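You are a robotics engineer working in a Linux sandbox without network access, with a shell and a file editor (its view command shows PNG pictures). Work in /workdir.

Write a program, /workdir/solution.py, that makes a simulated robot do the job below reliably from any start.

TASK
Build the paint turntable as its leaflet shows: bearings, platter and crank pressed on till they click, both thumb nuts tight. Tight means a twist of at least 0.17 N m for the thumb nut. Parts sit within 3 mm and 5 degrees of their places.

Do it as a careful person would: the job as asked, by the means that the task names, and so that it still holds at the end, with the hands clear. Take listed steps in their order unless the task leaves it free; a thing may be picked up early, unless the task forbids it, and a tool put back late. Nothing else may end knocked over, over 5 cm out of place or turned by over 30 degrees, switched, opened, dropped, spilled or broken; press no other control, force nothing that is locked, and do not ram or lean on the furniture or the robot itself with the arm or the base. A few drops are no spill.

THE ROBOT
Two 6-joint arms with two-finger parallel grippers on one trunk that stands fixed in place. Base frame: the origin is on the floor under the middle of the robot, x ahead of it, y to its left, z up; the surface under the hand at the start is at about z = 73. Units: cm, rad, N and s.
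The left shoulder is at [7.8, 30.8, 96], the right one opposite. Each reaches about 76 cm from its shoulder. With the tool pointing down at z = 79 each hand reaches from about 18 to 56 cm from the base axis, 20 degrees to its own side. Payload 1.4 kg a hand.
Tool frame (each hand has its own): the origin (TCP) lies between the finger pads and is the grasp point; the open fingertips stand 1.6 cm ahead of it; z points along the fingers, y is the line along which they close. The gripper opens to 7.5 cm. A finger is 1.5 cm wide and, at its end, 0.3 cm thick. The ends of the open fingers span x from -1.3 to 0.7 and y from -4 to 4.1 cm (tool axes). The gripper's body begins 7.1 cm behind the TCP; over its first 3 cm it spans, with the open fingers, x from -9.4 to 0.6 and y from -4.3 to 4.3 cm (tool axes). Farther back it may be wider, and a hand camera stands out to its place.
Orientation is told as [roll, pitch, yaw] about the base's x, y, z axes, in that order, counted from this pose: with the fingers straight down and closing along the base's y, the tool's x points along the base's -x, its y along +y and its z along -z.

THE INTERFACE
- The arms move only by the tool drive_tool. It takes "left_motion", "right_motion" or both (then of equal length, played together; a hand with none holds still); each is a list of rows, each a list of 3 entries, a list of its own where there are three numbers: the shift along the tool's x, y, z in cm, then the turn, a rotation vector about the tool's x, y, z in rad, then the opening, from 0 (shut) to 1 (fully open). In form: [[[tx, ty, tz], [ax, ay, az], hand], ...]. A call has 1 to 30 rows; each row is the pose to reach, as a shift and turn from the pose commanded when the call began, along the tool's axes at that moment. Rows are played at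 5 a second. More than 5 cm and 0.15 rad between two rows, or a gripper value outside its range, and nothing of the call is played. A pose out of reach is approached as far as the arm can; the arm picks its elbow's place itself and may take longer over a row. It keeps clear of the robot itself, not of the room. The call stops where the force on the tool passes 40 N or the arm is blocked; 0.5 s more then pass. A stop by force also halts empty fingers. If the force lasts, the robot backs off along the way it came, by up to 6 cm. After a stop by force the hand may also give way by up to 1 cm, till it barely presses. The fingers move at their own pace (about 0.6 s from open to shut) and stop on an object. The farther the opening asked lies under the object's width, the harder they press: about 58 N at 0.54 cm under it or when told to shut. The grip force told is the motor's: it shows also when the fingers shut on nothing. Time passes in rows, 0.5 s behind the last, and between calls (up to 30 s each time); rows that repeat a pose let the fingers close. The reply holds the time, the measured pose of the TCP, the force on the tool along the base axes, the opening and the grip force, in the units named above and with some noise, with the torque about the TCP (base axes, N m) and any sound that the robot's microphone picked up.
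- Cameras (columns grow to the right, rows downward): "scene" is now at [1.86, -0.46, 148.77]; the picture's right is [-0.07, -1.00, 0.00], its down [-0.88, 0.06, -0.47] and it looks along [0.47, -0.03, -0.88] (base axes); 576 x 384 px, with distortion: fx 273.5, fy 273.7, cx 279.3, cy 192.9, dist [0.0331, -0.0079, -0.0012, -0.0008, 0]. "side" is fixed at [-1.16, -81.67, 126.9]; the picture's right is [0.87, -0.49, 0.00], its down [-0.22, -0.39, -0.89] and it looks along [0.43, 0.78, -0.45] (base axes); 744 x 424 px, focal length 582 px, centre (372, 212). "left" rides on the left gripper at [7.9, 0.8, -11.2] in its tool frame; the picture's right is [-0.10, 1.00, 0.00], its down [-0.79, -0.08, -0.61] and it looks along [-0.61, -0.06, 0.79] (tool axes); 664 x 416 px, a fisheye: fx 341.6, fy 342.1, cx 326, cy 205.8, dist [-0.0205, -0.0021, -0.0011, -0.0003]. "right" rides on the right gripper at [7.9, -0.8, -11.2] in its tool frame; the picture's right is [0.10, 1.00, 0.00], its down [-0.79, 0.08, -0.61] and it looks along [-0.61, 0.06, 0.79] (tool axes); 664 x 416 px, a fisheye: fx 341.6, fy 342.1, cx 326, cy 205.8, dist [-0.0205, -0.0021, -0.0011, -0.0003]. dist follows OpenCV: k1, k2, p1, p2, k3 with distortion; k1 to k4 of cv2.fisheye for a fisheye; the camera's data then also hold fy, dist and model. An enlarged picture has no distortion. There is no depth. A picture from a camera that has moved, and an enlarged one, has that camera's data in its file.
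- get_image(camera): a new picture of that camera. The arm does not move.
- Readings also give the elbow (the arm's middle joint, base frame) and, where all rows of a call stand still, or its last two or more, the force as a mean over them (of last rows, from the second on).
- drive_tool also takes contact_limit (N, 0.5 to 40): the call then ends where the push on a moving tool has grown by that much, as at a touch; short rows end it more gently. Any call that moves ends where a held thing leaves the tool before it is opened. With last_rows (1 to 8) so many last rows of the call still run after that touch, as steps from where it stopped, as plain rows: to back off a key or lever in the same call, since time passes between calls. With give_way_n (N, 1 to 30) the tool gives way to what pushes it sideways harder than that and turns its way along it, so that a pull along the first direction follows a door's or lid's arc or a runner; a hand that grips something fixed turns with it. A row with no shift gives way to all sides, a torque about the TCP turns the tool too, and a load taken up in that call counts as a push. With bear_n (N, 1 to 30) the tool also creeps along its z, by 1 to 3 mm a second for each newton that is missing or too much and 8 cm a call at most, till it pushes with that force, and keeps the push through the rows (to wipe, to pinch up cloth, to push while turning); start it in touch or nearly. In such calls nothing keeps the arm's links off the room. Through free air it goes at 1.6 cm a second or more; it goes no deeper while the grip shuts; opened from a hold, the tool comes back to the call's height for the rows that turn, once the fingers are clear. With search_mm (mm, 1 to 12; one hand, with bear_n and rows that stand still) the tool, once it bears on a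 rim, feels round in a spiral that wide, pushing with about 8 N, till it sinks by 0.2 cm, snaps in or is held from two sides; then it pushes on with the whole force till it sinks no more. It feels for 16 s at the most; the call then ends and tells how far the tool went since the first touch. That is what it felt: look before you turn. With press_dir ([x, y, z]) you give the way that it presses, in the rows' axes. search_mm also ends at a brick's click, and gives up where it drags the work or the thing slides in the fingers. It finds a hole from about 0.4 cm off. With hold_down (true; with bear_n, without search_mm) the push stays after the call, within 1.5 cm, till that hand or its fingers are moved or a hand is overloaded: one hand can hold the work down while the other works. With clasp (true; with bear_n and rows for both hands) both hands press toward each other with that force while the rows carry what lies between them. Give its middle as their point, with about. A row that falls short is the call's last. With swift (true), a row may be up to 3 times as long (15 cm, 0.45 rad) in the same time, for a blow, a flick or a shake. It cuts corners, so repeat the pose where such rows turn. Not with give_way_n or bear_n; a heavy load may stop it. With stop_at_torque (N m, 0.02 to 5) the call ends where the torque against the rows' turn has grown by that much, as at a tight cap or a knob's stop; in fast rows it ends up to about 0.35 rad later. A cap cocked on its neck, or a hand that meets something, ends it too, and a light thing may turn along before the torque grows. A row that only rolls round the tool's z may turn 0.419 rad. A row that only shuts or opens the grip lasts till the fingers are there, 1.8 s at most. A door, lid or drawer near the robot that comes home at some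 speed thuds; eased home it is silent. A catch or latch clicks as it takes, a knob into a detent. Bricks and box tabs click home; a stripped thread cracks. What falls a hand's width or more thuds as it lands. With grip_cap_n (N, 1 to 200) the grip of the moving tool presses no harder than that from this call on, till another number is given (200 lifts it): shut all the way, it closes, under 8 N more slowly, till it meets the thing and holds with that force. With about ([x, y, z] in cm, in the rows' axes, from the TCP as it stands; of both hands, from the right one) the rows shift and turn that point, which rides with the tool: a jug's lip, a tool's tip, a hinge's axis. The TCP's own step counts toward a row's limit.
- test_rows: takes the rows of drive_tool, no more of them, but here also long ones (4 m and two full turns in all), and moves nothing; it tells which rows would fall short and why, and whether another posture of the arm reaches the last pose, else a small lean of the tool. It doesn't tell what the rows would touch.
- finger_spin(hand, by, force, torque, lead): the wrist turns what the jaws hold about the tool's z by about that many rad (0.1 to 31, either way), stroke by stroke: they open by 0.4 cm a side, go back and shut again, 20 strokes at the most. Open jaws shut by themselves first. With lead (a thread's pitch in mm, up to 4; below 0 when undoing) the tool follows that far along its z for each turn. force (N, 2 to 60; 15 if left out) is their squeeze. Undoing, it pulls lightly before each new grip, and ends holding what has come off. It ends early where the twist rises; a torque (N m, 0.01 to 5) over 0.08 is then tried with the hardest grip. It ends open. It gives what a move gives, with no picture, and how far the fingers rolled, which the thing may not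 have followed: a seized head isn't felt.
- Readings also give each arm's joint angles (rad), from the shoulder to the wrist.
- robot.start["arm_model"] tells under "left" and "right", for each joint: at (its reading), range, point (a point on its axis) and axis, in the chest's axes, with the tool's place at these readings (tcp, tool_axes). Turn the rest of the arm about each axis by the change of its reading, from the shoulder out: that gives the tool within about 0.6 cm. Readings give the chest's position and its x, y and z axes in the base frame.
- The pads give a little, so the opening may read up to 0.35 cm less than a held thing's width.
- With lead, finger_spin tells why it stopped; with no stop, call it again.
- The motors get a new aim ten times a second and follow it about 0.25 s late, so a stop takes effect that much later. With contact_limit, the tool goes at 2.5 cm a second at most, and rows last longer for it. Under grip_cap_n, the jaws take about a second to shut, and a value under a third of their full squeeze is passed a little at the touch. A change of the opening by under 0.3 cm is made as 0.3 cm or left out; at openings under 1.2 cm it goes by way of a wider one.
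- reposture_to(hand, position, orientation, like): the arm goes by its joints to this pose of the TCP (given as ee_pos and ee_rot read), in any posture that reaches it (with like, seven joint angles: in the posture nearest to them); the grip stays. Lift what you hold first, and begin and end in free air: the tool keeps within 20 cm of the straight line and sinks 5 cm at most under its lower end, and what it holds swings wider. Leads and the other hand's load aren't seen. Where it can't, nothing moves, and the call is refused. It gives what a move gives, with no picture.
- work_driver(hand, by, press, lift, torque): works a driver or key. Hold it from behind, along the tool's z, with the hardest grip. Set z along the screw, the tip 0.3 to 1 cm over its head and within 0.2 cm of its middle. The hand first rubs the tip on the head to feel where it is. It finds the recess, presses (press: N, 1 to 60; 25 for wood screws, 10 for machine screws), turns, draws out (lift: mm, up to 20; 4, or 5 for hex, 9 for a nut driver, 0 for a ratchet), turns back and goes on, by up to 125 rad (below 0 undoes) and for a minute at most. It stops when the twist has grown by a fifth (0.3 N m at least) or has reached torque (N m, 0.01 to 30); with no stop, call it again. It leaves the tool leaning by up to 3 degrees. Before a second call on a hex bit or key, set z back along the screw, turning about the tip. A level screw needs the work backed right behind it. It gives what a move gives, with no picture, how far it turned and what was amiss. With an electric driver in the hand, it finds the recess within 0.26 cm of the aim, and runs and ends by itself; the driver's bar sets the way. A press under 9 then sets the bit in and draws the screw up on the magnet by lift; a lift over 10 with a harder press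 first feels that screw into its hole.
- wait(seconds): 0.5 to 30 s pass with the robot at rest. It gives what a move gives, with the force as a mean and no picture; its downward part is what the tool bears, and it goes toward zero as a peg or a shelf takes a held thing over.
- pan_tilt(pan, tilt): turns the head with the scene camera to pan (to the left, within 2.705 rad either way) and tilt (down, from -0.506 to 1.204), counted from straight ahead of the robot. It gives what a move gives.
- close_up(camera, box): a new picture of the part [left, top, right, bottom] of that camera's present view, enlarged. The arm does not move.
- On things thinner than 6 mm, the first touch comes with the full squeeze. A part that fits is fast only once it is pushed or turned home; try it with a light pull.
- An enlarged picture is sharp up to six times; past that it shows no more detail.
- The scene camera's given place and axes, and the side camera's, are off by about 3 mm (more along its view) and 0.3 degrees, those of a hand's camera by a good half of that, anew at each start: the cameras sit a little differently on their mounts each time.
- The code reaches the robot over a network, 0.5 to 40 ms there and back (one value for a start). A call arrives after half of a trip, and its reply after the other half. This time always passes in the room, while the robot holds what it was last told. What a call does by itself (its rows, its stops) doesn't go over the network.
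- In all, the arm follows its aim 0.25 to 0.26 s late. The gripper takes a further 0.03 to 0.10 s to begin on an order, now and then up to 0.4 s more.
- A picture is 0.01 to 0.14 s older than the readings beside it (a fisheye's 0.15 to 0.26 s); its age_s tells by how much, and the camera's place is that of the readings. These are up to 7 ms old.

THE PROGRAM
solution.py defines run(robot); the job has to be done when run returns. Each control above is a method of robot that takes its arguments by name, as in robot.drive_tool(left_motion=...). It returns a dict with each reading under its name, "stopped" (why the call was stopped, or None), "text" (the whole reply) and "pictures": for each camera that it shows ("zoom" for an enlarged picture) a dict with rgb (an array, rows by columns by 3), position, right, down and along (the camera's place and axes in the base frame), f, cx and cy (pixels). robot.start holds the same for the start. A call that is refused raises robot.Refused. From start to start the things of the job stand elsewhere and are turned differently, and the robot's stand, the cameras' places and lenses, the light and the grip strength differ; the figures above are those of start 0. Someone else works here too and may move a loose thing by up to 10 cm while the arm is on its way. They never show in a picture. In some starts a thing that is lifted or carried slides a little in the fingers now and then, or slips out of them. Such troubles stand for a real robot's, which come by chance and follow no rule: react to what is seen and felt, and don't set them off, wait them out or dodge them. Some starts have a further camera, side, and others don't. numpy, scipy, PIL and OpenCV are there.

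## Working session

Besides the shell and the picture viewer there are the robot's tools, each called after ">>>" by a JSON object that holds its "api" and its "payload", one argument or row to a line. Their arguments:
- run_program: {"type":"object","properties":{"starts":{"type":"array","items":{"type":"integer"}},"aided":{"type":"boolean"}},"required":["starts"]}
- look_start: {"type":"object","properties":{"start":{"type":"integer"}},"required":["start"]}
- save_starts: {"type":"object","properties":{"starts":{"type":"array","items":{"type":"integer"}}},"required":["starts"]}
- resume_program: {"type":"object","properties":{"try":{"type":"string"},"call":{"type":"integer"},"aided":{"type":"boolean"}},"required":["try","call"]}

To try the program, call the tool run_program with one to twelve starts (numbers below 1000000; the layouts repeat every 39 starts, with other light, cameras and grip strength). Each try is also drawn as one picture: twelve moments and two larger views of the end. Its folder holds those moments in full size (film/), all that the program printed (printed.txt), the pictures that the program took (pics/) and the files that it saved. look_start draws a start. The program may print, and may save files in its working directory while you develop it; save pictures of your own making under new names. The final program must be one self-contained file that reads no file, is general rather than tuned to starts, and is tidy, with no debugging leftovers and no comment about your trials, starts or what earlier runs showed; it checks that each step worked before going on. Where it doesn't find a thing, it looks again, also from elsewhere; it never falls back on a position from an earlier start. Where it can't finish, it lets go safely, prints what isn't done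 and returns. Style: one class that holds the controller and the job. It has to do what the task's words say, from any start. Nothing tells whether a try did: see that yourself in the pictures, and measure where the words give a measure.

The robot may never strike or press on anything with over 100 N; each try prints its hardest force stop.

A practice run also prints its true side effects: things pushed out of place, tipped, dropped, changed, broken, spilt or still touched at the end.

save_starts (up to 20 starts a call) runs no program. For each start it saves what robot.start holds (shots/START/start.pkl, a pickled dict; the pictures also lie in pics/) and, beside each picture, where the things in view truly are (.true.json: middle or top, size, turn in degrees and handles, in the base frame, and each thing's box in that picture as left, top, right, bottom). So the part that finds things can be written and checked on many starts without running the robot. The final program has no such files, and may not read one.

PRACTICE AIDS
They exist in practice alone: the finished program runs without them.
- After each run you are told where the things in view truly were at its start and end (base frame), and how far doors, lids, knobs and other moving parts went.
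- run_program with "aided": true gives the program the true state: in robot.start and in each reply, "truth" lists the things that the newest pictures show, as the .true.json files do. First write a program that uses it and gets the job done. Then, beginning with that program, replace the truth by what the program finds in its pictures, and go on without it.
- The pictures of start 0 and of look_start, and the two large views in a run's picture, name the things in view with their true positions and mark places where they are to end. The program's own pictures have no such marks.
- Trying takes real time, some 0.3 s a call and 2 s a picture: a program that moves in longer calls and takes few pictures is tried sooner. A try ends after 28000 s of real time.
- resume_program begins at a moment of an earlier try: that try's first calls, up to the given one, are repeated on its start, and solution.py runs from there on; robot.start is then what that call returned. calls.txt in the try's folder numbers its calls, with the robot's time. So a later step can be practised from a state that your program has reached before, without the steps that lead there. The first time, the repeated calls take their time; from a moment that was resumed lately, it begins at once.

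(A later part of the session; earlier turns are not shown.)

```bash
cd /workdir && cat src/10_geometry.py src/20_shapes.py src/25_parts.py
```

```text
"""Builds the paint turntable: bearings, gears, sleeves, cover, thumb nuts, platter and crank.

Units are cm, rad, N and s. A pose is a 4 x 4 matrix; a shape is a list of convex pieces, each an array of corners.
"""
from types import SimpleNamespace

import cv2
import numpy as np
from scipy.optimize import least_squares
from scipy.spatial import ConvexHull
from scipy.spatial.transform import Rotation

DEG = np.pi / 180
TABLE = 73.0
UP = np.array([0.0, 0.0, 1.0])
JOINTS = [0, 1, 3, 4, 5, 6]
PARK = np.array([-1.35, 0.05, 1.8, 1.15, np.pi / 2, 0])
STIFFNESS = np.array([8000, 8000, 8000, 1000, 1000, 1000.0])
inv = np.linalg.inv
norm = np.linalg.norm


# ---------------------------------------------------------------- poses

def pose(shift=(0, 0, 0), turn=(0, 0, 0)):
    """The pose with this origin and this rotation vector."""
    result = np.eye(4)
    result[:3, :3] = cv2.Rodrigues(np.asarray(turn, float))[0]
    result[:3, 3] = shift
    return result


def spin(angle):
    return pose(turn=(0, 0, angle))


def lifted(place, height):
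    return pose((0, 0, height)) @ place


def twist(place):
    """Origin and rotation vector of a pose, as six numbers."""
    return np.r_[place[:3, 3], Rotation.from_matrix(place[:3, :3]).as_rotvec()]


def apply(place, points):
    return np.asarray(points, float) @ place[:3, :3].T + place[:3, 3]


def heading(place):
    return np.arctan2(place[1, 0], place[0, 0])


def lean(place):
    """The angle between a pose's z axis and the vertical."""
    return np.arccos(np.clip(place[2, 2], -1, 1))


def wrap(angle, period=2 * np.pi):
    return (angle + period / 2) % period - period / 2


def level(place):
    """A pose set upright where it is."""
    return pose(place[:3, 3]) @ spin(heading(place))


def swung(place):
    """A pose with the same origin and z axis, but not turned about that axis."""
    axis = np.cross(UP, place[:3, 2]) + [1e-12, 0, 0]
    return pose(place[:3, 3], axis / norm(axis) * lean(place))


def between(first, last, count):
    """Poses along the straight line and the shortest turn from one pose to another."""
    shift, turn = last[:3, 3] - first[:3, 3], twist(inv(first) @ last)[3:]
    return np.array([pose(share * shift) @ first @ pose(turn=share * turn) for share in np.linspace(0, 1, count)])


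def tool_pose(point, yaw, tilt):
    """Fingers down, then tipped forward by tilt about their closing line, then turned by yaw."""
    return pose(point) @ spin(yaw) @ pose(turn=(0, np.pi - tilt, 0))


# ---------------------------------------------------------------- the arms' kinematics

def forward(arm, angles):
    """Tool poses and Jacobians for one set of joint angles or an array of them."""
    angles = np.asarray(angles, float)
    link = np.broadcast_to(pose(arm.origin), angles.shape[:-1] + (4, 4))
    axes, points = [], []
    for joint in range(6):
        axes.append(link[..., :3, :3] @ arm.axes[joint])
        points.append(link[..., :3, :3] @ arm.points[joint] + link[..., :3, 3])
        angle = (angles[..., joint] - arm.zero[joint])[..., None, None]
        screw = arm.screws[joint]
        link = link @ (np.eye(4) + np.sin(angle) * screw + (1 - np.cos(angle)) * (screw @ screw))
    tool = link @ arm.tool
    axes, points = np.stack(axes, -1), np.stack(points, -1)
    return tool, np.concatenate([np.cross(axes, tool[..., :3, 3:] - points, axis=-2), axes], -2)


def solve_joints(arm, tools, guess=None, offset=0):
    """Joint readings for an array of tool poses, and how far each set stays inside the joints' ranges.

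    offset is what the true angles exceed the readings by.
    """
    tools = np.asarray(tools).reshape(-1, 4, 4)
    if guess is None:
        wrist = tools[:, :3, 3] - 24 * tools[:, :3, 2] - arm.points[0]
        bearing = np.arctan2(wrist[:, 1], wrist[:, 0])
        yaw = np.arctan2(-tools[:, 0, 1], tools[:, 1, 1])
        angles = np.tile([0, 0.7, 1.7, 0.6, np.pi / 2, 0], (len(tools), 1))
        angles[:, 0] = bearing * arm.axes[0, 2]
        angles[:, 5] = wrap(yaw - bearing) * -arm.axes[0, 2]
    else:
        angles = np.broadcast_to(guess, (len(tools), 6)).copy()
    for _ in range(25):
        now, jacobian = forward(arm, angles + offset)
        turn = Rotation.from_matrix(tools[:, :3, :3] @ now[:, :3, :3].transpose(0, 2, 1)).as_rotvec()
        error = np.c_[tools[:, :3, 3] - now[:, :3, 3], turn]
        if np.abs(error).max() < 1e-5:
            break
        step = np.linalg.solve(jacobian, error[..., None])[..., 0]
        angles += step / np.maximum(1, np.abs(step).max(1, keepdims=True) / 0.35)
        angles[:, 2] = np.maximum(angles[:, 2], 0.3)
    room = np.minimum(angles - arm.limits[:, 0], arm.limits[:, 1] - angles).min(1)
    return angles, np.where(np.abs(error).max(1) < 1e-3, room, -1)


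def make_arm(name, start):
    """The kinematic model and the controller's state of one arm."""
    model, chest = start['arm_model'][name], np.array(start['chest position'])
    axes = np.array(model['axis'])[JOINTS]
    axes /= norm(axes, axis=1, keepdims=True)
    points = np.array(model['point'])[JOINTS] + chest
    screws = np.zeros((6, 4, 4))
    screws[:, :3, :3] = np.cross(np.eye(3), axes[:, None])
    screws[:, :3, 3] = np.cross(points, axes)
    tool = pose(np.array(model['tcp']) + chest, Rotation.from_matrix(np.array(model['tool_axes']).T).as_rotvec())
    limits = np.array(model['range'])[JOINTS]
    limits[2, 0] = 0.42
    zero = np.array(model['at'])[JOINTS]
    return SimpleNamespace(name=name, axes=axes, points=points, screws=screws, tool=tool, limits=limits, zero=zero,
                           read=zero.copy(), aim=zero.copy(), origin=np.zeros(3), offset=np.zeros(6), sag=np.zeros(6),
                           friction=np.array([0.42, 1.35, 0.9, 0.7, 0.7, 0.6]) * DEG,
                           breakaway=np.array([0.8, 2.0, 1.4, 1.15, 1.15, 0.9]) * DEG,
                           opening=7.5, width=7.5, mount=None, calibrated=False, held=None, grip=None)


def joint_offsets(arm, seen, prior):
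    """The offsets that make (readings, pose in the tool's frame) of a level thing agree, and that thing's pose."""
    def placed(values):
        return pose(values[6:9]) @ prior @ spin(values[9])

    def misses(values):
        views = [twist(inv(placed(values)) @ forward(arm, read + values[:6])[0] @ local) for read, local in seen]
        return np.r_[(np.array(views) / [0.2, 0.2, 0.2, 0.012, 0.007, 0.007]).ravel(),
                     values / ([2.5 * DEG] * 6 + [0.4, 0.4, 0.25, 0.008])]

    values = least_squares(misses, np.r_[arm.offset, 0, 0, 0, 0]).x
    return values[:6], placed(values)
# ---------------------------------------------------------------- shapes

def ring(radius, z, x=0.0, corners=40):
    angles = np.arange(corners) * 2 * np.pi / corners
    return np.c_[x + radius * np.cos(angles), radius * np.sin(angles), np.full(corners, float(z))]


def turned(*profile, x=0.0, corners=40):
    """A convex solid of revolution from (radius, height) pairs."""
    return np.vstack([ring(radius, z, x, corners) for radius, z in profile])


def block(xs, ys, zs):
    return np.array([[x, y, z] for x in xs for y in ys for z in zs], float)


def skin(pieces, spacing):
    """Points spread over the faces of convex pieces."""
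    points = []
    for piece in pieces:
        for triangle in piece[ConvexHull(piece).simplices]:
            count = int(norm(triangle - np.roll(triangle, 1, 0), axis=1).max() / spacing) + 1
            shares = np.array([[i, j, count - i - j] for i in range(count + 1) for j in range(count + 1 - i)])
            points.append(shares @ triangle / count)
    points = np.vstack(pieces + points)
    return points[np.unique(np.round(points / spacing), axis=0, return_index=True)[1]]


def patch(pieces, tone, behind=(), within=()):
    """An area of one colour: its pieces, the tone that is higher inside than outside, pieces that may hide it,
    and openings through which alone it is seen."""
    return SimpleNamespace(pieces=pieces, tone=tone, behind=list(behind), within=list(within))


BLUE, GREEN, YELLOW = np.array([-1, 0, 1.0]), np.array([-0.5, 1, -0.5]), np.array([0.5, 0.5, -1])
RED, DARK, PALE, ANY = np.array([1, -1.0, 0]), np.full(3, -0.25), np.array([-0.9, 0.1, 1.1]), np.zeros(3)

FINGER = [np.array([[x, y, z] for x, ys, z in corners for y in ys]) for corners in (
    [(0.62, (0, 0.28), 1.6), (-0.52, (0, 0.28), 1.6), (0.63, (0, 0.77), -1.13), (-2.96, (0.07, 0.55), -1.13)],
    [(0.63, (0, 0.77), -1.13), (-2.96, (0.07, 0.55), -1.13), (0.64, (0.19, 2.42), -5.1), (-5, (0.14, 2.2), -5.1)])]
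FINGER_WEB = [np.array([[x, y, z] for x, ys, z in corners for y in ys]) for corners in (
    [(-0.58, (0, 0.28), 1.6), (-2.7, (0.1, 0.5), -0.3), (-5, (0.2, 1.0), -2.3), (-5, (0.2, 2.2), -5.1)],
    [(-5, (0.2, 1.0), -2.3), (-9.9, (0.2, 2.0), -4.1), (-9.9, (0.2, 2.4), -7), (0.6, (0.2, 2.4), -7),
     (0.6, (0.2, 2.4), -5.1)])]
PALM = [block((-10, 0.7), (-4.3, 4.3), (-8.6, -5.9)), turned((3.1, -8.6), (4.2, -28), x=-4.4, corners=12)]
CAMERA = [block((7.3, 10.3), (-2.2, 2.2), (-13.8, -10.8)), block((-1, 8), (-1.3, 1.3), (-12.9, -12))]
PLATFORM_EDGE = np.array([15.2, 89.3])
PAD = np.array([0.1, 0, 1.15])
FINGER_SKIN = np.vstack([skin(FINGER[:1], 0.5), skin(FINGER[1:] + FINGER_WEB, 1.2)])
BODY_SKIN = skin(PALM + CAMERA, 2.0)


def fingers(width):
    return [(piece + [0, width / 2, 0]) * [1, side, 1] for piece in FINGER for side in (1, -1)]


def hand_points(width):
    finger = FINGER_SKIN + [0, width / 2, 0]
    return np.vstack([finger, finger * [1, -1, 1], BODY_SKIN])


# ---------------------------------------------------------------- the kit; each part's origin is the middle of its foot

def gear_pieces(teeth, hexagon):
    pitch = teeth / 10
    tooth = np.array([[pitch + x, side * y, z] for side in (1, -1) for x, y, zs in (
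        (-0.28, 0.12, (1.135, 2.02)), (-0.02, 0.133, (1.135, 2.02)), (0.18, 0.043, (1.135, 2.02)),
        (0.095, 0.015, (0.985, 2.17)), (-0.28, 0.025, (0.985, 2.17))) for z in zs])
    pieces = [turned((0.39, 0), (0.49, 0.1), (0.49, 1)), turned((pitch - 0.24, 0.985), (pitch - 0.24, 2.17))]
    if hexagon:
        pieces += [turned((0.59, 2.17), (0.59, 3.35)), turned((0.58, 3.35), (0.58, 4.41), (0.36, 4.68), corners=6)]
    else:
        pieces += [turned((0.59, 2.17), (0.59, 3.15), (0.42, 3.37))]
    return pieces + [apply(spin(2 * np.pi * k / teeth), tooth) for k in range(teeth)]


def kind(name, pieces, patches, spot, colour, least, period=0.0, bulk=None):
    """A sort of part.

    spot is the length, width and height of the area that shows it up, colour its ranges of yellow, red and dark
    against the table, least the lowest score of a fit that counts as a find, and period the turn after which it
    looks the same (0 if it is round).
    """
    corners = np.vstack(pieces)
    return SimpleNamespace(name=name, pieces=pieces, patches=patches, spot=spot, colour=np.array(colour), least=least,
                           period=period, bulk=bulk or pieces, corners=corners, height=corners[:, 2].max(),
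                           middle=(corners.min(0) + corners.max(0)) / 2)


def gear_kind(name, teeth, hexagon, tone, colour):
    pieces = gear_pieces(teeth, hexagon)
    bulk = [turned((teeth / 10 + 0.2, 1), (teeth / 10 + 0.2, 2.17)), turned((0.6, 0), (0.6, 4.68 if hexagon else 3.37))]
    return kind(name, pieces, [patch(pieces, tone)], (teeth / 5, teeth / 5, 1.6), colour, 0.36, 2 * np.pi / teeth, bulk)


POCKETS, STUDS = (-4.265, 0.39, 3.83), (-9.48, 9.48)
GREY, BRASS = [(-0.5, -0.15), (-0.2, 0), (-0.6, 0.15)], [(0.2, 3), (-0.1, 0.32), (-0.5, 1.2)]
PLATE = [block((-11.25, 11.25), (-3, 3), (-1.6, 0))]
POSTS = [turned((0.285, 0), (0.285, 3.82), (0.185, 3.92), x=x, corners=16) for x in STUDS]
BASE = kind('base', PLATE + POSTS,
            [patch([PLATE[0][1::2]], PALE, POSTS), patch([ring(1.42, 0, x) for x in POCKETS], ANY, POSTS), patch(POSTS, ANY)],
            (22.5, 6, 1.6), GREY, 0.25, 2 * np.pi)
RACE = [turned((1.23, 0), (1.3, 0.07), (1.3, 0.73), (1.23, 0.8))]
BEARING = kind('bearing', RACE, [patch([ring(1.112, 0.8)], RED), patch([ring(0.727, 0.8)], -RED), patch(RACE, ANY)],
               (2.3, 2.3, 0.8), [(-0.3, 0.6), (0.2, 2), (-0.3, 1)], 0.3)
GEARS = [gear_kind('blue gear', 26, True, BLUE, [(-3, -0.6), (-2, -0.2), (-0.2, 2)]),
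         gear_kind('yellow gear', 20, False, YELLOW, [(0.35, 3), (-0.15, 0.2), (-0.5, 1.2)]),
         gear_kind('green gear', 14, True, GREEN, [(-0.45, 1.2), (-3, -0.4), (0, 2)])]
TUBE = [turned((0.74, 0), (0.79, 0.05), (0.79, 1.95), (0.74, 2))]
SLEEVE = kind('sleeve', TUBE, [patch(TUBE, DARK)], (1.8, 1.8, 1.2), [(-0.7, 0.9), (-0.3, 0.16), (0.45, 3)], 0.42)
PANE = [block((-10.65, 10.65), (-1.59, 1.59), (0, 0.8))]
BORES = [[ring(0.645, z, x) for x in POCKETS] + [ring(0.34, z, x) for x in STUDS] for z in (0.19, 0.66)]
COVER = kind('cover', PANE, [patch(PANE, BLUE), patch(BORES[0], -BLUE, within=BORES[1]), patch(BORES[1], -BLUE, within=BORES[0])],
             (21.3, 3.4, 1.8), [(-0.6, -0.15), (-0.4, -0.15), (-0.4, 0.4)], 0.25, 2 * np.pi)
KNOB = [turned((1.12, 0.34), (1.2, 0.42), (1.2, 1.32), (1.12, 1.4)), turned((0.74, 0), (0.74, 0.34))]
NUT = kind('thumb nut', KNOB, [patch(KNOB, YELLOW), patch([ring(0.41, 1.4)], ANY)], (2.5, 2.5, 0.9), BRASS, 0.5)
DISC = [turned((2.67, 1.2), (2.77, 1.3), (2.77, 2.0), (2.67, 2.1)), turned((1.1, 0), (1.1, 1.2))]
PLATTER = kind('platter', DISC, [patch(DISC, PALE), patch([ring(2.485, 2.1)], DARK), patch([ring(2.39, 2.1)], -DARK)],
               (5.6, 5.6, 1.8), GREY, 0.24)
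LEVER = [turned((0.94, 0), (1, 0.06), (1, 1.54), (0.94, 1.6)),
         np.vstack([block((0.5, 3.46), (-0.58, 0.58), (0, 0.8)), block((0.5, 3.46), (-0.64, 0.64), (0.06, 0.74))])]
HANDLE = [turned((0.63, 0.8), (0.63, 2.82), (0.45, 3), x=2.8)]
CRANK = kind('crank', LEVER + HANDLE, [patch(LEVER, RED, HANDLE), patch(HANDLE, DARK, LEVER)], (4, 4, 1),
             [(-0.2, 1.3), (0.5, 3), (0, 2)], 0.55, 2 * np.pi)
KIT = [BASE, COVER, *GEARS, PLATTER, CRANK, BEARING, BEARING, BEARING, SLEEVE, SLEEVE, NUT, NUT]

# How each part is gripped: the lowest height for the fingertips, the width between the pads, the places along the
# part's x, the headings of the hand (all for a round grip), and the lean from which the part still settles upright.
for kinds, floor, width, places, headings, settles in (
        ([BEARING], 0.22, 2.6, [0], None, 30), (GEARS, 2.4, 1.18, [0], None, 36), ([SLEEVE], 0.7, 1.58, [0], None, 10),
        ([COVER], 0.05, 3.2, [0, -2, 2, -4, 4], [0, np.pi], 5), ([NUT], 0.45, 2.4, [0], None, 15),
        ([PLATTER], 1.1, 5.54, [0], None, 12), ([CRANK], 0.35, 4.46, [1.23], [np.pi / 2, -np.pi / 2], 20)):
    for each in kinds:
        each.hold = SimpleNamespace(floor=floor, width=width, places=places, headings=headings, settles=settles * DEG)
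```

```bash
cd /workdir && cat src/30_vision.py src/35_survey.py
```

```text
# ---------------------------------------------------------------- fitting a shape to a picture

def make_view(picture, camera):
    """An enlarged (undistorted) picture with the pose of its camera."""
    return SimpleNamespace(image=cv2.GaussianBlur(picture['rgb'].astype(np.float32), (0, 0), 0.7), camera=camera,
                           f=float(picture['f']), centre=np.array([picture['cx'], picture['cy']], float))


def camera_of(picture):
    axes = np.array([picture['right'], picture['down'], picture['along']]).T
    return pose(picture['position'], Rotation.from_matrix(axes).as_rotvec())


def shrunk(view, factor):
    if factor > 0.8:
        return view
    image = cv2.resize(view.image, None, fx=factor, fy=factor, interpolation=cv2.INTER_AREA)
    return SimpleNamespace(image=image, camera=view.camera, f=view.f * factor, centre=(view.centre + 0.5) * factor - 0.5)


def window(view, points, margin):
    """The part of a view that shows these points and so many cm around them."""
    points = apply(inv(view.camera), points)
    flat, size = pixels(view, points), np.array(view.image.shape[1::-1])
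    pad = margin * view.f / max(np.median(points[:, 2]), 5) + 16
    low = np.clip(flat.min(0) - pad, 0, size - 32).astype(int)
    high = np.clip(flat.max(0) + pad, low + 32, size).astype(int)
    return SimpleNamespace(image=view.image[low[1]:high[1], low[0]:high[0]], camera=view.camera, f=view.f,
                           centre=view.centre - low)


def pixels(view, points):
    """Where points given in the camera's frame appear."""
    return view.centre + view.f * points[..., :2] / np.maximum(points[..., 2:], 0.5)


def ray_to_level(view, pixel, height):
    """The point at this height that appears at this pixel."""
    ray = view.camera[:3, :3] @ np.r_[(pixel - view.centre) / view.f, 1]
    return view.camera[:3, 3] + ray * (height - view.camera[2, 3]) / ray[2]


def tone_of(colours, tone):
    """A weighted sum of the colours' logarithms; its steps do not depend on colour cast or exposure."""
    return np.log(colours + 12) @ np.asarray(tone, np.float32)


def sample(image, places):
    places = places.astype(np.float32)
    return cv2.remap(image, places[..., 0], places[..., 1], cv2.INTER_LINEAR, borderMode=cv2.BORDER_REPLICATE)


def paint(view, place, pieces, mask=None):
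    """Draws pieces into a mask. Returns it with the corners of each piece's outline, in the camera's frame."""
    if mask is None:
        mask = np.zeros(view.image.shape[:2], np.uint8)
    to_camera, loops = inv(view.camera) @ place, []
    for piece in pieces:
        corners = apply(to_camera, piece)
        flat = pixels(view, corners).astype(np.float32)
        order = cv2.convexHull(flat, returnPoints=False)[:, 0]
        cv2.fillConvexPoly(mask, np.round(flat[order] * 16).astype(np.int32), 1, cv2.LINE_8, 4)
        loops.append(corners[order])
    return mask, loops


def outline(view, place, patches, hidden=None):
    """Points on the visible borders of a thing's patches: camera-frame points, outward normals and tones."""
    height, width = view.image.shape[:2]
    found = []
    for patch in patches:
        mask, loops = paint(view, place, patch.pieces)
        begin, end = np.vstack(loops), np.vstack([np.roll(loop, -1, 0) for loop in loops])
        length = np.r_[0, np.cumsum(norm(end - begin, axis=1))]
        step = max(2.5 * np.median(begin[:, 2]) / view.f, length[-1] / (150 + 40 * len(loops)))
        along = np.arange(step / 2, length[-1], step)
        side = np.searchsorted(length, along) - 1
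        share = (along - length[side]) / (length[side + 1] - length[side])
        points = begin[side] + share[:, None] * (end - begin)[side]
        flat = pixels(view, points)
        tangent = pixels(view, points + 1e-3 * (end - begin)[side]) - flat
        normal = tangent[:, ::-1] * [1, -1] / (norm(tangent, axis=1, keepdims=True) + 1e-12)
        keep = (flat > 3).all(1) & (flat < [width - 4, height - 4]).all(1) & (points[:, 2] > 2)
        points, flat, normal = points[keep], flat[keep], normal[keep]
        cover = paint(view, place, patch.behind, None if hidden is None else hidden.copy())[0]
        outer, inner = (np.round(flat + shift * normal).astype(int)[:, ::-1].T for shift in (2, -2))
        keep = (mask[tuple(outer)] | cover[tuple(outer)] | cover[tuple(inner)]) == 0
        if patch.within:
            keep &= paint(view, place, patch.within)[0][tuple(inner)] > 0
        found.append(np.c_[points, normal, np.tile(patch.tone, (len(points), 1))][keep])
    found = np.vstack(found)
    return found[:, :3], found[:, 3:5], found[:, 5:]


def find_edges(view, flat, normal, tones, reach):
    """For each border point, the offset along its normal of the best edge and that edge's strength (0 to 1)."""
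    offsets = np.arange(-reach - 2, reach + 2.01, 0.5)
    colours = sample(view.image, flat[:, None] + offsets[:, None] * normal[:, None])
    tone = np.einsum('ijk,ik->ij', np.log(colours + 12), tones)
    slope = norm(colours[:, 2:-4] - colours[:, 4:-2], axis=2) + norm(colours[:, 1:-5] - colours[:, 5:-1], axis=2)
    drop = np.maximum(tone[:, :-6] - tone[:, 6:], 0)
    drop = np.where(tones.any(1)[:, None], drop, slope / 250)
    strength = drop / (drop + 0.12) * slope / (slope + 12)
    offsets = offsets[3:-3]
    peak = (slope[:, 1:-1] >= slope[:, :-2]) & (slope[:, 1:-1] > slope[:, 2:])
    best = np.argmax(peak * (strength * np.exp(-0.5 * (offsets / reach) ** 2))[:, 1:-1], 1) + 1
    rows = np.arange(len(flat))
    before, top, after = (slope[rows, best + k] for k in (-1, 0, 1))
    fine = np.clip(0.5 * (before - after) / np.minimum(before - 2 * top + after, -1e-6), -1, 1)
    return offsets[best] + 0.5 * fine, strength[rows, best] * peak[rows, best - 1]


def refine(view, place, patches, prior, spread, hidden=None, reaches=(5, 3, 2, 2)):
    """Moves a pose until the outline lies on the picture's edges, weighed against a prior pose.

    spread holds the prior's standard deviations along and about its own axes.
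    Returns the pose, the share of the outline that edges bear out, and the number of border points seen.
    """
    score, count = 0.0, 0
    for reach in reaches:
        points, normal, tones = outline(view, place, patches, hidden)
        if len(points) < 12:
            return place, 0.0, 0
        offset, strength = find_edges(view, pixels(view, points), normal, tones, reach)
        goal = (pixels(view, points) * normal).sum(1) + offset
        local = apply(inv(place) @ view.camera, points)
        for _ in range(4):
            to_camera = inv(view.camera) @ place
            points = apply(to_camera, local)
            miss = goal - (pixels(view, points) * normal).sum(1)
            pull = np.c_[normal, -(normal * points[:, :2]).sum(1) / points[:, 2]] * (view.f / points[:, 2:])
            pull = pull @ to_camera[:3, :3]
            jacobian = np.c_[pull, np.cross(local, pull)]
            weight = strength / (1 + (miss / (0.3 * reach)) ** 2) / (0.4 * reach ** 2)
            stiffness = 1 / np.asarray(spread) ** 2
            step = np.linalg.solve(jacobian.T @ (jacobian * weight[:, None]) + np.diag(stiffness),
                                   jacobian.T @ (weight * miss) - stiffness * twist(inv(prior) @ place))
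            place = place @ pose(step[:3], step[3:])
        score, count = float(np.mean(strength * np.exp(-0.5 * (miss / 0.9) ** 2))), len(points)
    return place, score, count


def slide(view, place, patches, reach, hidden=None):
    """The shift across the line of sight, up to reach, that puts the outline best on the picture's edges."""
    points, normal, tones = outline(view, place, patches, hidden)
    if len(points) < 12:
        return place, 0.0
    depth = np.median(points[:, 2])
    span = int(reach * view.f / depth) + 1
    flat = np.round(pixels(view, points)).astype(int)
    low, high = flat.min(0), flat.max(0) + 1
    pad = span + 3
    around = cv2.copyMakeBorder(view.image, pad, pad, pad, pad, cv2.BORDER_REPLICATE)
    around = cv2.GaussianBlur(around[low[1]:high[1] + 2 * pad, low[0]:high[0] + 2 * pad], (0, 0), 0.9)
    total = np.zeros((2 * span + 1, 2 * span + 1), np.float32)
    for tone in np.unique(tones[tones.any(1)], axis=0):
        shade = tone_of(around, tone)
        field = np.dstack([cv2.Sobel(shade, -1, 1, 0), cv2.Sobel(shade, -1, 0, 1)])[3:-3, 3:-3]
        field /= norm(field, axis=2, keepdims=True) + 0.25
        template = np.zeros((high[1] - low[1], high[0] - low[0], 2), np.float32)
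        chosen = (tones == tone).all(1)
        np.add.at(template, tuple((flat[chosen] - low)[:, ::-1].T), -normal[chosen])
        total += cv2.matchTemplate(field, template, cv2.TM_CCORR) / len(points)
    shifts = np.arange(-span, span + 1)
    total *= 1 - 0.15 * (shifts ** 2 + shifts[:, None] ** 2) / span ** 2
    _, score, _, best = cv2.minMaxLoc(total)
    shift = view.camera[:3, :3] @ np.r_[(np.array(best) - span) * depth / view.f, 0]
    return pose(shift) @ place, score


def seen_aside(view, place, shifted):
    """A pose swung about the camera till it appears where the shifted one does."""
    first, second = (each[:3, 3] - view.camera[:3, 3] for each in (place, shifted))
    swing = pose(view.camera[:3, 3], np.cross(first / norm(first), second / norm(second)))
    return swing @ pose(-view.camera[:3, 3]) @ place


def fit(view, guesses, patches, reach, spread, blockers=()):
    """The best fit of a thing among guesses that may be off by reach. blockers are (pose, pieces) in the way."""
    depth = apply(inv(view.camera), guesses[0][:3, 3])[2]
    corners = np.vstack([piece for patch in patches for piece in patch.pieces])
    view = window(view, np.vstack([apply(guess, corners) for guess in guesses]), reach + 0.3)
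    levels = [shrunk(view, depth / view.f / size) for size in (0.07, 0.03)] + [view]
    masks = []
    for each in levels:
        mask = np.zeros(each.image.shape[:2], np.uint8)
        for place, pieces in blockers:
            paint(each, place, pieces, mask)
        margin = 2 * int(0.08 * each.f / depth + 1) + 1
        masks.append(cv2.dilate(mask, np.ones((margin, margin), np.uint8)))
    slid = sorted(((*slide(levels[0], guess, patches, reach, masks[0]), guess) for guess in guesses),
                  key=lambda entry: -entry[1])
    starts = [(place, guess, (4, 2.5, 2)) for place, _, guess in slid[:4]]
    if norm(np.ptp(corners, axis=0)) * max(spread[3:]) > 0.9:
        starts += [(start, guess, reaches) for place, guess, _ in starts for start in (place, seen_aside(view, guess, place))
                   for reaches in ((8, 6, 4, 3, 2), (14, 11, 8, 6, 4, 3, 2))]
    rough = [(*refine(levels[0], place, patches, guess, spread, masks[0], reaches), guess) for place, guess, reaches in starts]
    place, score, count, guess = max(rough, key=lambda entry: entry[1])
    for k in (1, 2):
        if levels[k] is not levels[k - 1] and levels[k].f > levels[k - 1].f:
            place, score, count = refine(levels[k], place, patches, guess, spread, masks[k], (3, 2, 2))
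    return SimpleNamespace(place=place, score=score, count=count)


def mosaic(pictures):
    """Joins enlarged pictures from one resting camera into one view."""
    f = float(np.mean([picture['f'] for picture in pictures]))
    sizes = [np.array(picture['rgb'].shape[1::-1]) for picture in pictures]
    centres = [np.array([picture['cx'], picture['cy']]) for picture in pictures]
    low = np.min([-centre * f / picture['f'] for centre, picture in zip(centres, pictures)], 0)
    high = np.max([(size - centre) * f / picture['f'] for size, centre, picture in zip(sizes, centres, pictures)], 0)
    size = tuple(int(extent) for extent in high - low)
    total = np.zeros(size[::-1] + (4,), np.float32)
    for centre, picture in zip(centres, pictures):
        rows, columns = (np.minimum(np.arange(n), np.arange(n)[::-1]) for n in picture['rgb'].shape[:2])
        weight = np.outer(rows, columns)[..., None].astype(np.float32)
        scale = f / picture['f']
        total += cv2.warpAffine(np.dstack([picture['rgb'] * weight, weight]), np.c_[scale * np.eye(2), -low - scale * centre], size)
    joined = {'rgb': total[..., :3] / np.maximum(total[..., 3:], 1e-3), 'f': f, 'cx': -low[0], 'cy': -low[1]}
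    return make_view(joined, camera_of(pictures[0]))



# ---------------------------------------------------------------- finding the kit on the table

CELL, GRID_ORIGIN, GRID_SHAPE = 0.25, np.array([5.0, -75.0]), (340, 520)
GRID = np.dstack(np.meshgrid(*map(np.arange, GRID_SHAPE), indexing='ij')) * CELL + GRID_ORIGIN


def disc(radius):
    return cv2.getStructuringElement(cv2.MORPH_ELLIPSE, (2 * round(radius) + 1,) * 2)


def morphed(mask, operation, radius):
    """A grid mask eroded, dilated, opened or closed by a radius in cm."""
    return cv2.morphologyEx(mask.astype(np.uint8), operation, disc(radius / CELL)) > 0


def areas_over(mask, area):
    """The connected areas of a grid mask that are larger than area, with their holes filled."""
    loops = cv2.findContours(mask.astype(np.uint8), cv2.RETR_EXTERNAL, cv2.CHAIN_APPROX_SIMPLE)[0]
    large = [loop for loop in loops if cv2.contourArea(loop) * CELL ** 2 > area]
    return cv2.drawContours(np.zeros(GRID_SHAPE, np.uint8), large, -1, 1, -1) > 0


def from_above(view, image, height):
    """An image as it would appear on the grid if all that it shows lay so high above the table; 0 outside it."""
    points = apply(inv(view.camera), np.dstack([GRID, np.full(GRID_SHAPE, TABLE + height)]))
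    return cv2.remap(image, pixels(view, points).astype(np.float32), None, cv2.INTER_LINEAR)


def against_table(view):
    """How much more yellow, red and dark than the table each pixel is."""
    tones = tone_of(view.image, np.array([YELLOW, RED, DARK]).T)
    above = from_above(view, tones, 0)
    near = (np.abs(GRID - [50, -15]) < [18, 25]).all(2) & above.any(2)
    return tones - np.median(above[near], axis=0)


def coloured(tones, kind):
    return ((tones > kind.colour[:, 0]) & (tones < kind.colour[:, 1])).all(-1)


def spots(view, tones, kind, allowed, count):
    """The places that stand out most in a part's colour and size, each with the heading of its length."""
    length, width, height = kind.spot
    leading = np.abs(kind.colour.mean(1)).argmax()
    strength = from_above(view, np.sqrt(np.abs(tones[..., leading])) * coloured(tones, kind), height)
    span = np.arange(-int(length / CELL * 0.5 + 6), int(length / CELL * 0.5 + 6) + 1) * CELL
    x, y = np.meshgrid(span, span, indexing='ij')
    headings, responses = np.arange(0, np.pi, 4 * DEG if length > width else np.pi), []
    for angle in headings:
        along, across = x * np.cos(angle) + y * np.sin(angle), y * np.cos(angle) - x * np.sin(angle)
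        beyond = np.maximum(np.abs(along) - length / 2, np.abs(across) - width / 2) if length > width \
            else np.hypot(x, y) - width / 2
        inner, outer = beyond < 0, (beyond > 0.2) & (beyond < 1.2)
        responses.append(cv2.filter2D(strength, -1, inner / inner.sum() - outer / outer.sum()))
    response, found = np.max(responses, 0) * allowed, []
    while len(found) < count and response.max() > 0.06:
        cell = np.unravel_index(response.argmax(), GRID_SHAPE)
        found.append((np.r_[GRID[cell], TABLE + height], headings[np.argmax([each[cell] for each in responses])]))
        response[norm(GRID - GRID[cell], axis=2) < max(0.6 * length, 2)] = 0
    return found


def attitudes(kind, length):
    """Ways in which a part may rest, in groups from likely to unlikely."""
    def around(count, tip, rolls=(0,)):
        return [spin(2 * np.pi * k / count) @ pose(turn=(tip * DEG, 0, 0)) @ spin(roll)
                for k in range(count) for roll in rolls]

    if kind in (BASE, COVER):
        return [[spin(length), spin(length + np.pi)]]
    if kind is CRANK:
        return [around(24, 90, (-0.12, np.pi + 0.12)) + around(24, 0), around(24, 180) + around(24, 135, (np.pi / 2,))]
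    if kind in GEARS:
        rolls = (0, kind.period / 2)
        return [around(1, 0, np.arange(3) * kind.period / 3) + around(10, 24, rolls),
                around(16, 113, rolls) + around(16, 135, rolls) + around(16, 60, rolls)]
    return [around(1, 0), around(1, 180) + around(12, 90) + around(8, 25)]


def resting(view, kind, turn, point):
    """The pose with this turn that stands on the table and has its middle in line with point."""
    floor = TABLE + 1.2 * (kind is COVER)
    corners = apply(turn, kind.corners - kind.middle)
    middle = ray_to_level(view, pixels(view, apply(inv(view.camera), point)), floor - corners[:, 2].min())
    return pose(middle) @ turn @ pose(-kind.middle)


def sighting(view, tones, kind, point, length, blockers):
    """The best fit of a part near a point. Its score counts both the outline and the colour inside it."""
    best = None
    for turns in attitudes(kind, length):
        guesses = [resting(view, kind, turn, point) for turn in turns]
        tip = 0.08 if kind in GEARS + [CRANK] else 0.02
        match = fit(view, guesses, kind.patches, 1.2, [0.8, 0.8, 0.8, tip, tip, 0.1], blockers)
        inside = paint(view, match.place, kind.patches[0].pieces)[0]
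        if kind is BEARING:
            inside &= 1 - paint(view, match.place, kind.patches[1].pieces)[0]
        for place, pieces in blockers:
            inside &= 1 - paint(view, place, pieces)[0]
        match.score *= min(1, coloured(tones[inside > 0], kind).sum() / (0.7 * inside.sum() + 20))
        if best is None or match.score > best.score + 0.05:
            best = match
        if best.score > 0.42 or best.score < 0.2 and kind not in GEARS:
            break
    best.place = resting(view, kind, pose(turn=twist(best.place)[3:]), apply(best.place, kind.middle))
    return best


def find_kit(view, tones, wanted, known):
    """Fits for as many of the wanted parts as can be seen, given the (pose, pieces) of those already known."""
    pale = morphed(from_above(view, tones[..., 0], 0) < -0.15, cv2.MORPH_OPEN, 0.5)
    allowed = morphed(~areas_over(pale, 400), cv2.MORPH_DILATE, 1.5) & (np.abs(GRID - [46, -5]) < [31, 55]).all(2)
    found, known = [], list(known)
    for kind in wanted:
        hidden = np.zeros(tones.shape[:2], np.uint8)
        for place, pieces in known:
            paint(view, place, pieces, hidden)
        best = None
        for point, length in spots(view, tones * (1 - cv2.dilate(hidden, disc(2))[..., None]), kind, allowed, 6):
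            match = sighting(view, tones, kind, point, length, known)
            if match.score > (best.score if best else kind.least):
                best = match
            if best and best.score > kind.least + 0.08:
                break
        if best:
            found.append(SimpleNamespace(kind=kind, place=best.place, score=best.score))
            known.append((best.place, kind.pieces))
    return found


def clutter_map(view, tones, known):
    """The height of all else on the table, as far as one view bounds it, and where the table is bare."""
    yellow, red, dark = np.moveaxis(cv2.GaussianBlur(tones, (0, 0), 1.5), 2, 0)
    parts = np.zeros(tones.shape[:2], np.uint8)
    for place, pieces in known:
        paint(view, place, pieces, parts)
    others = cv2.dilate(parts, disc(7)) == 0
    tall = ((yellow < -0.16) | (red > 0.3)) & others
    odd = tall | ((yellow + 2 * red > 0.24) | (dark > 0.7)) & others

    def at(mask, height):
        return from_above(view, mask.astype(np.float32), height) > 0.4

    bare = areas_over(at(~odd, 0), 1000) & at(~odd, 0)
    depth = np.cumsum(bare, 0) * CELL
    standing = depth > 3
    for height in (0, 1.5):
        solid = morphed(morphed(at(odd, height) & (depth > 3), cv2.MORPH_OPEN, 0.25), cv2.MORPH_CLOSE, 0.75)
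        solid |= at(~others, height) & morphed(solid, cv2.MORPH_CLOSE, 3.5)
        standing &= areas_over(solid, 5)
    heights = 1.7 * standing.astype(np.float32)
    for height in range(3, 11):
        standing &= at(tall, height)
        heights[standing] = height + 0.2
    wall = morphed(areas_over(at(tall, 0), 200) & (depth > 20), cv2.MORPH_OPEN, 2)
    heights[np.cumsum(wall, 0) > 0] = 30
    return heights, bare
```

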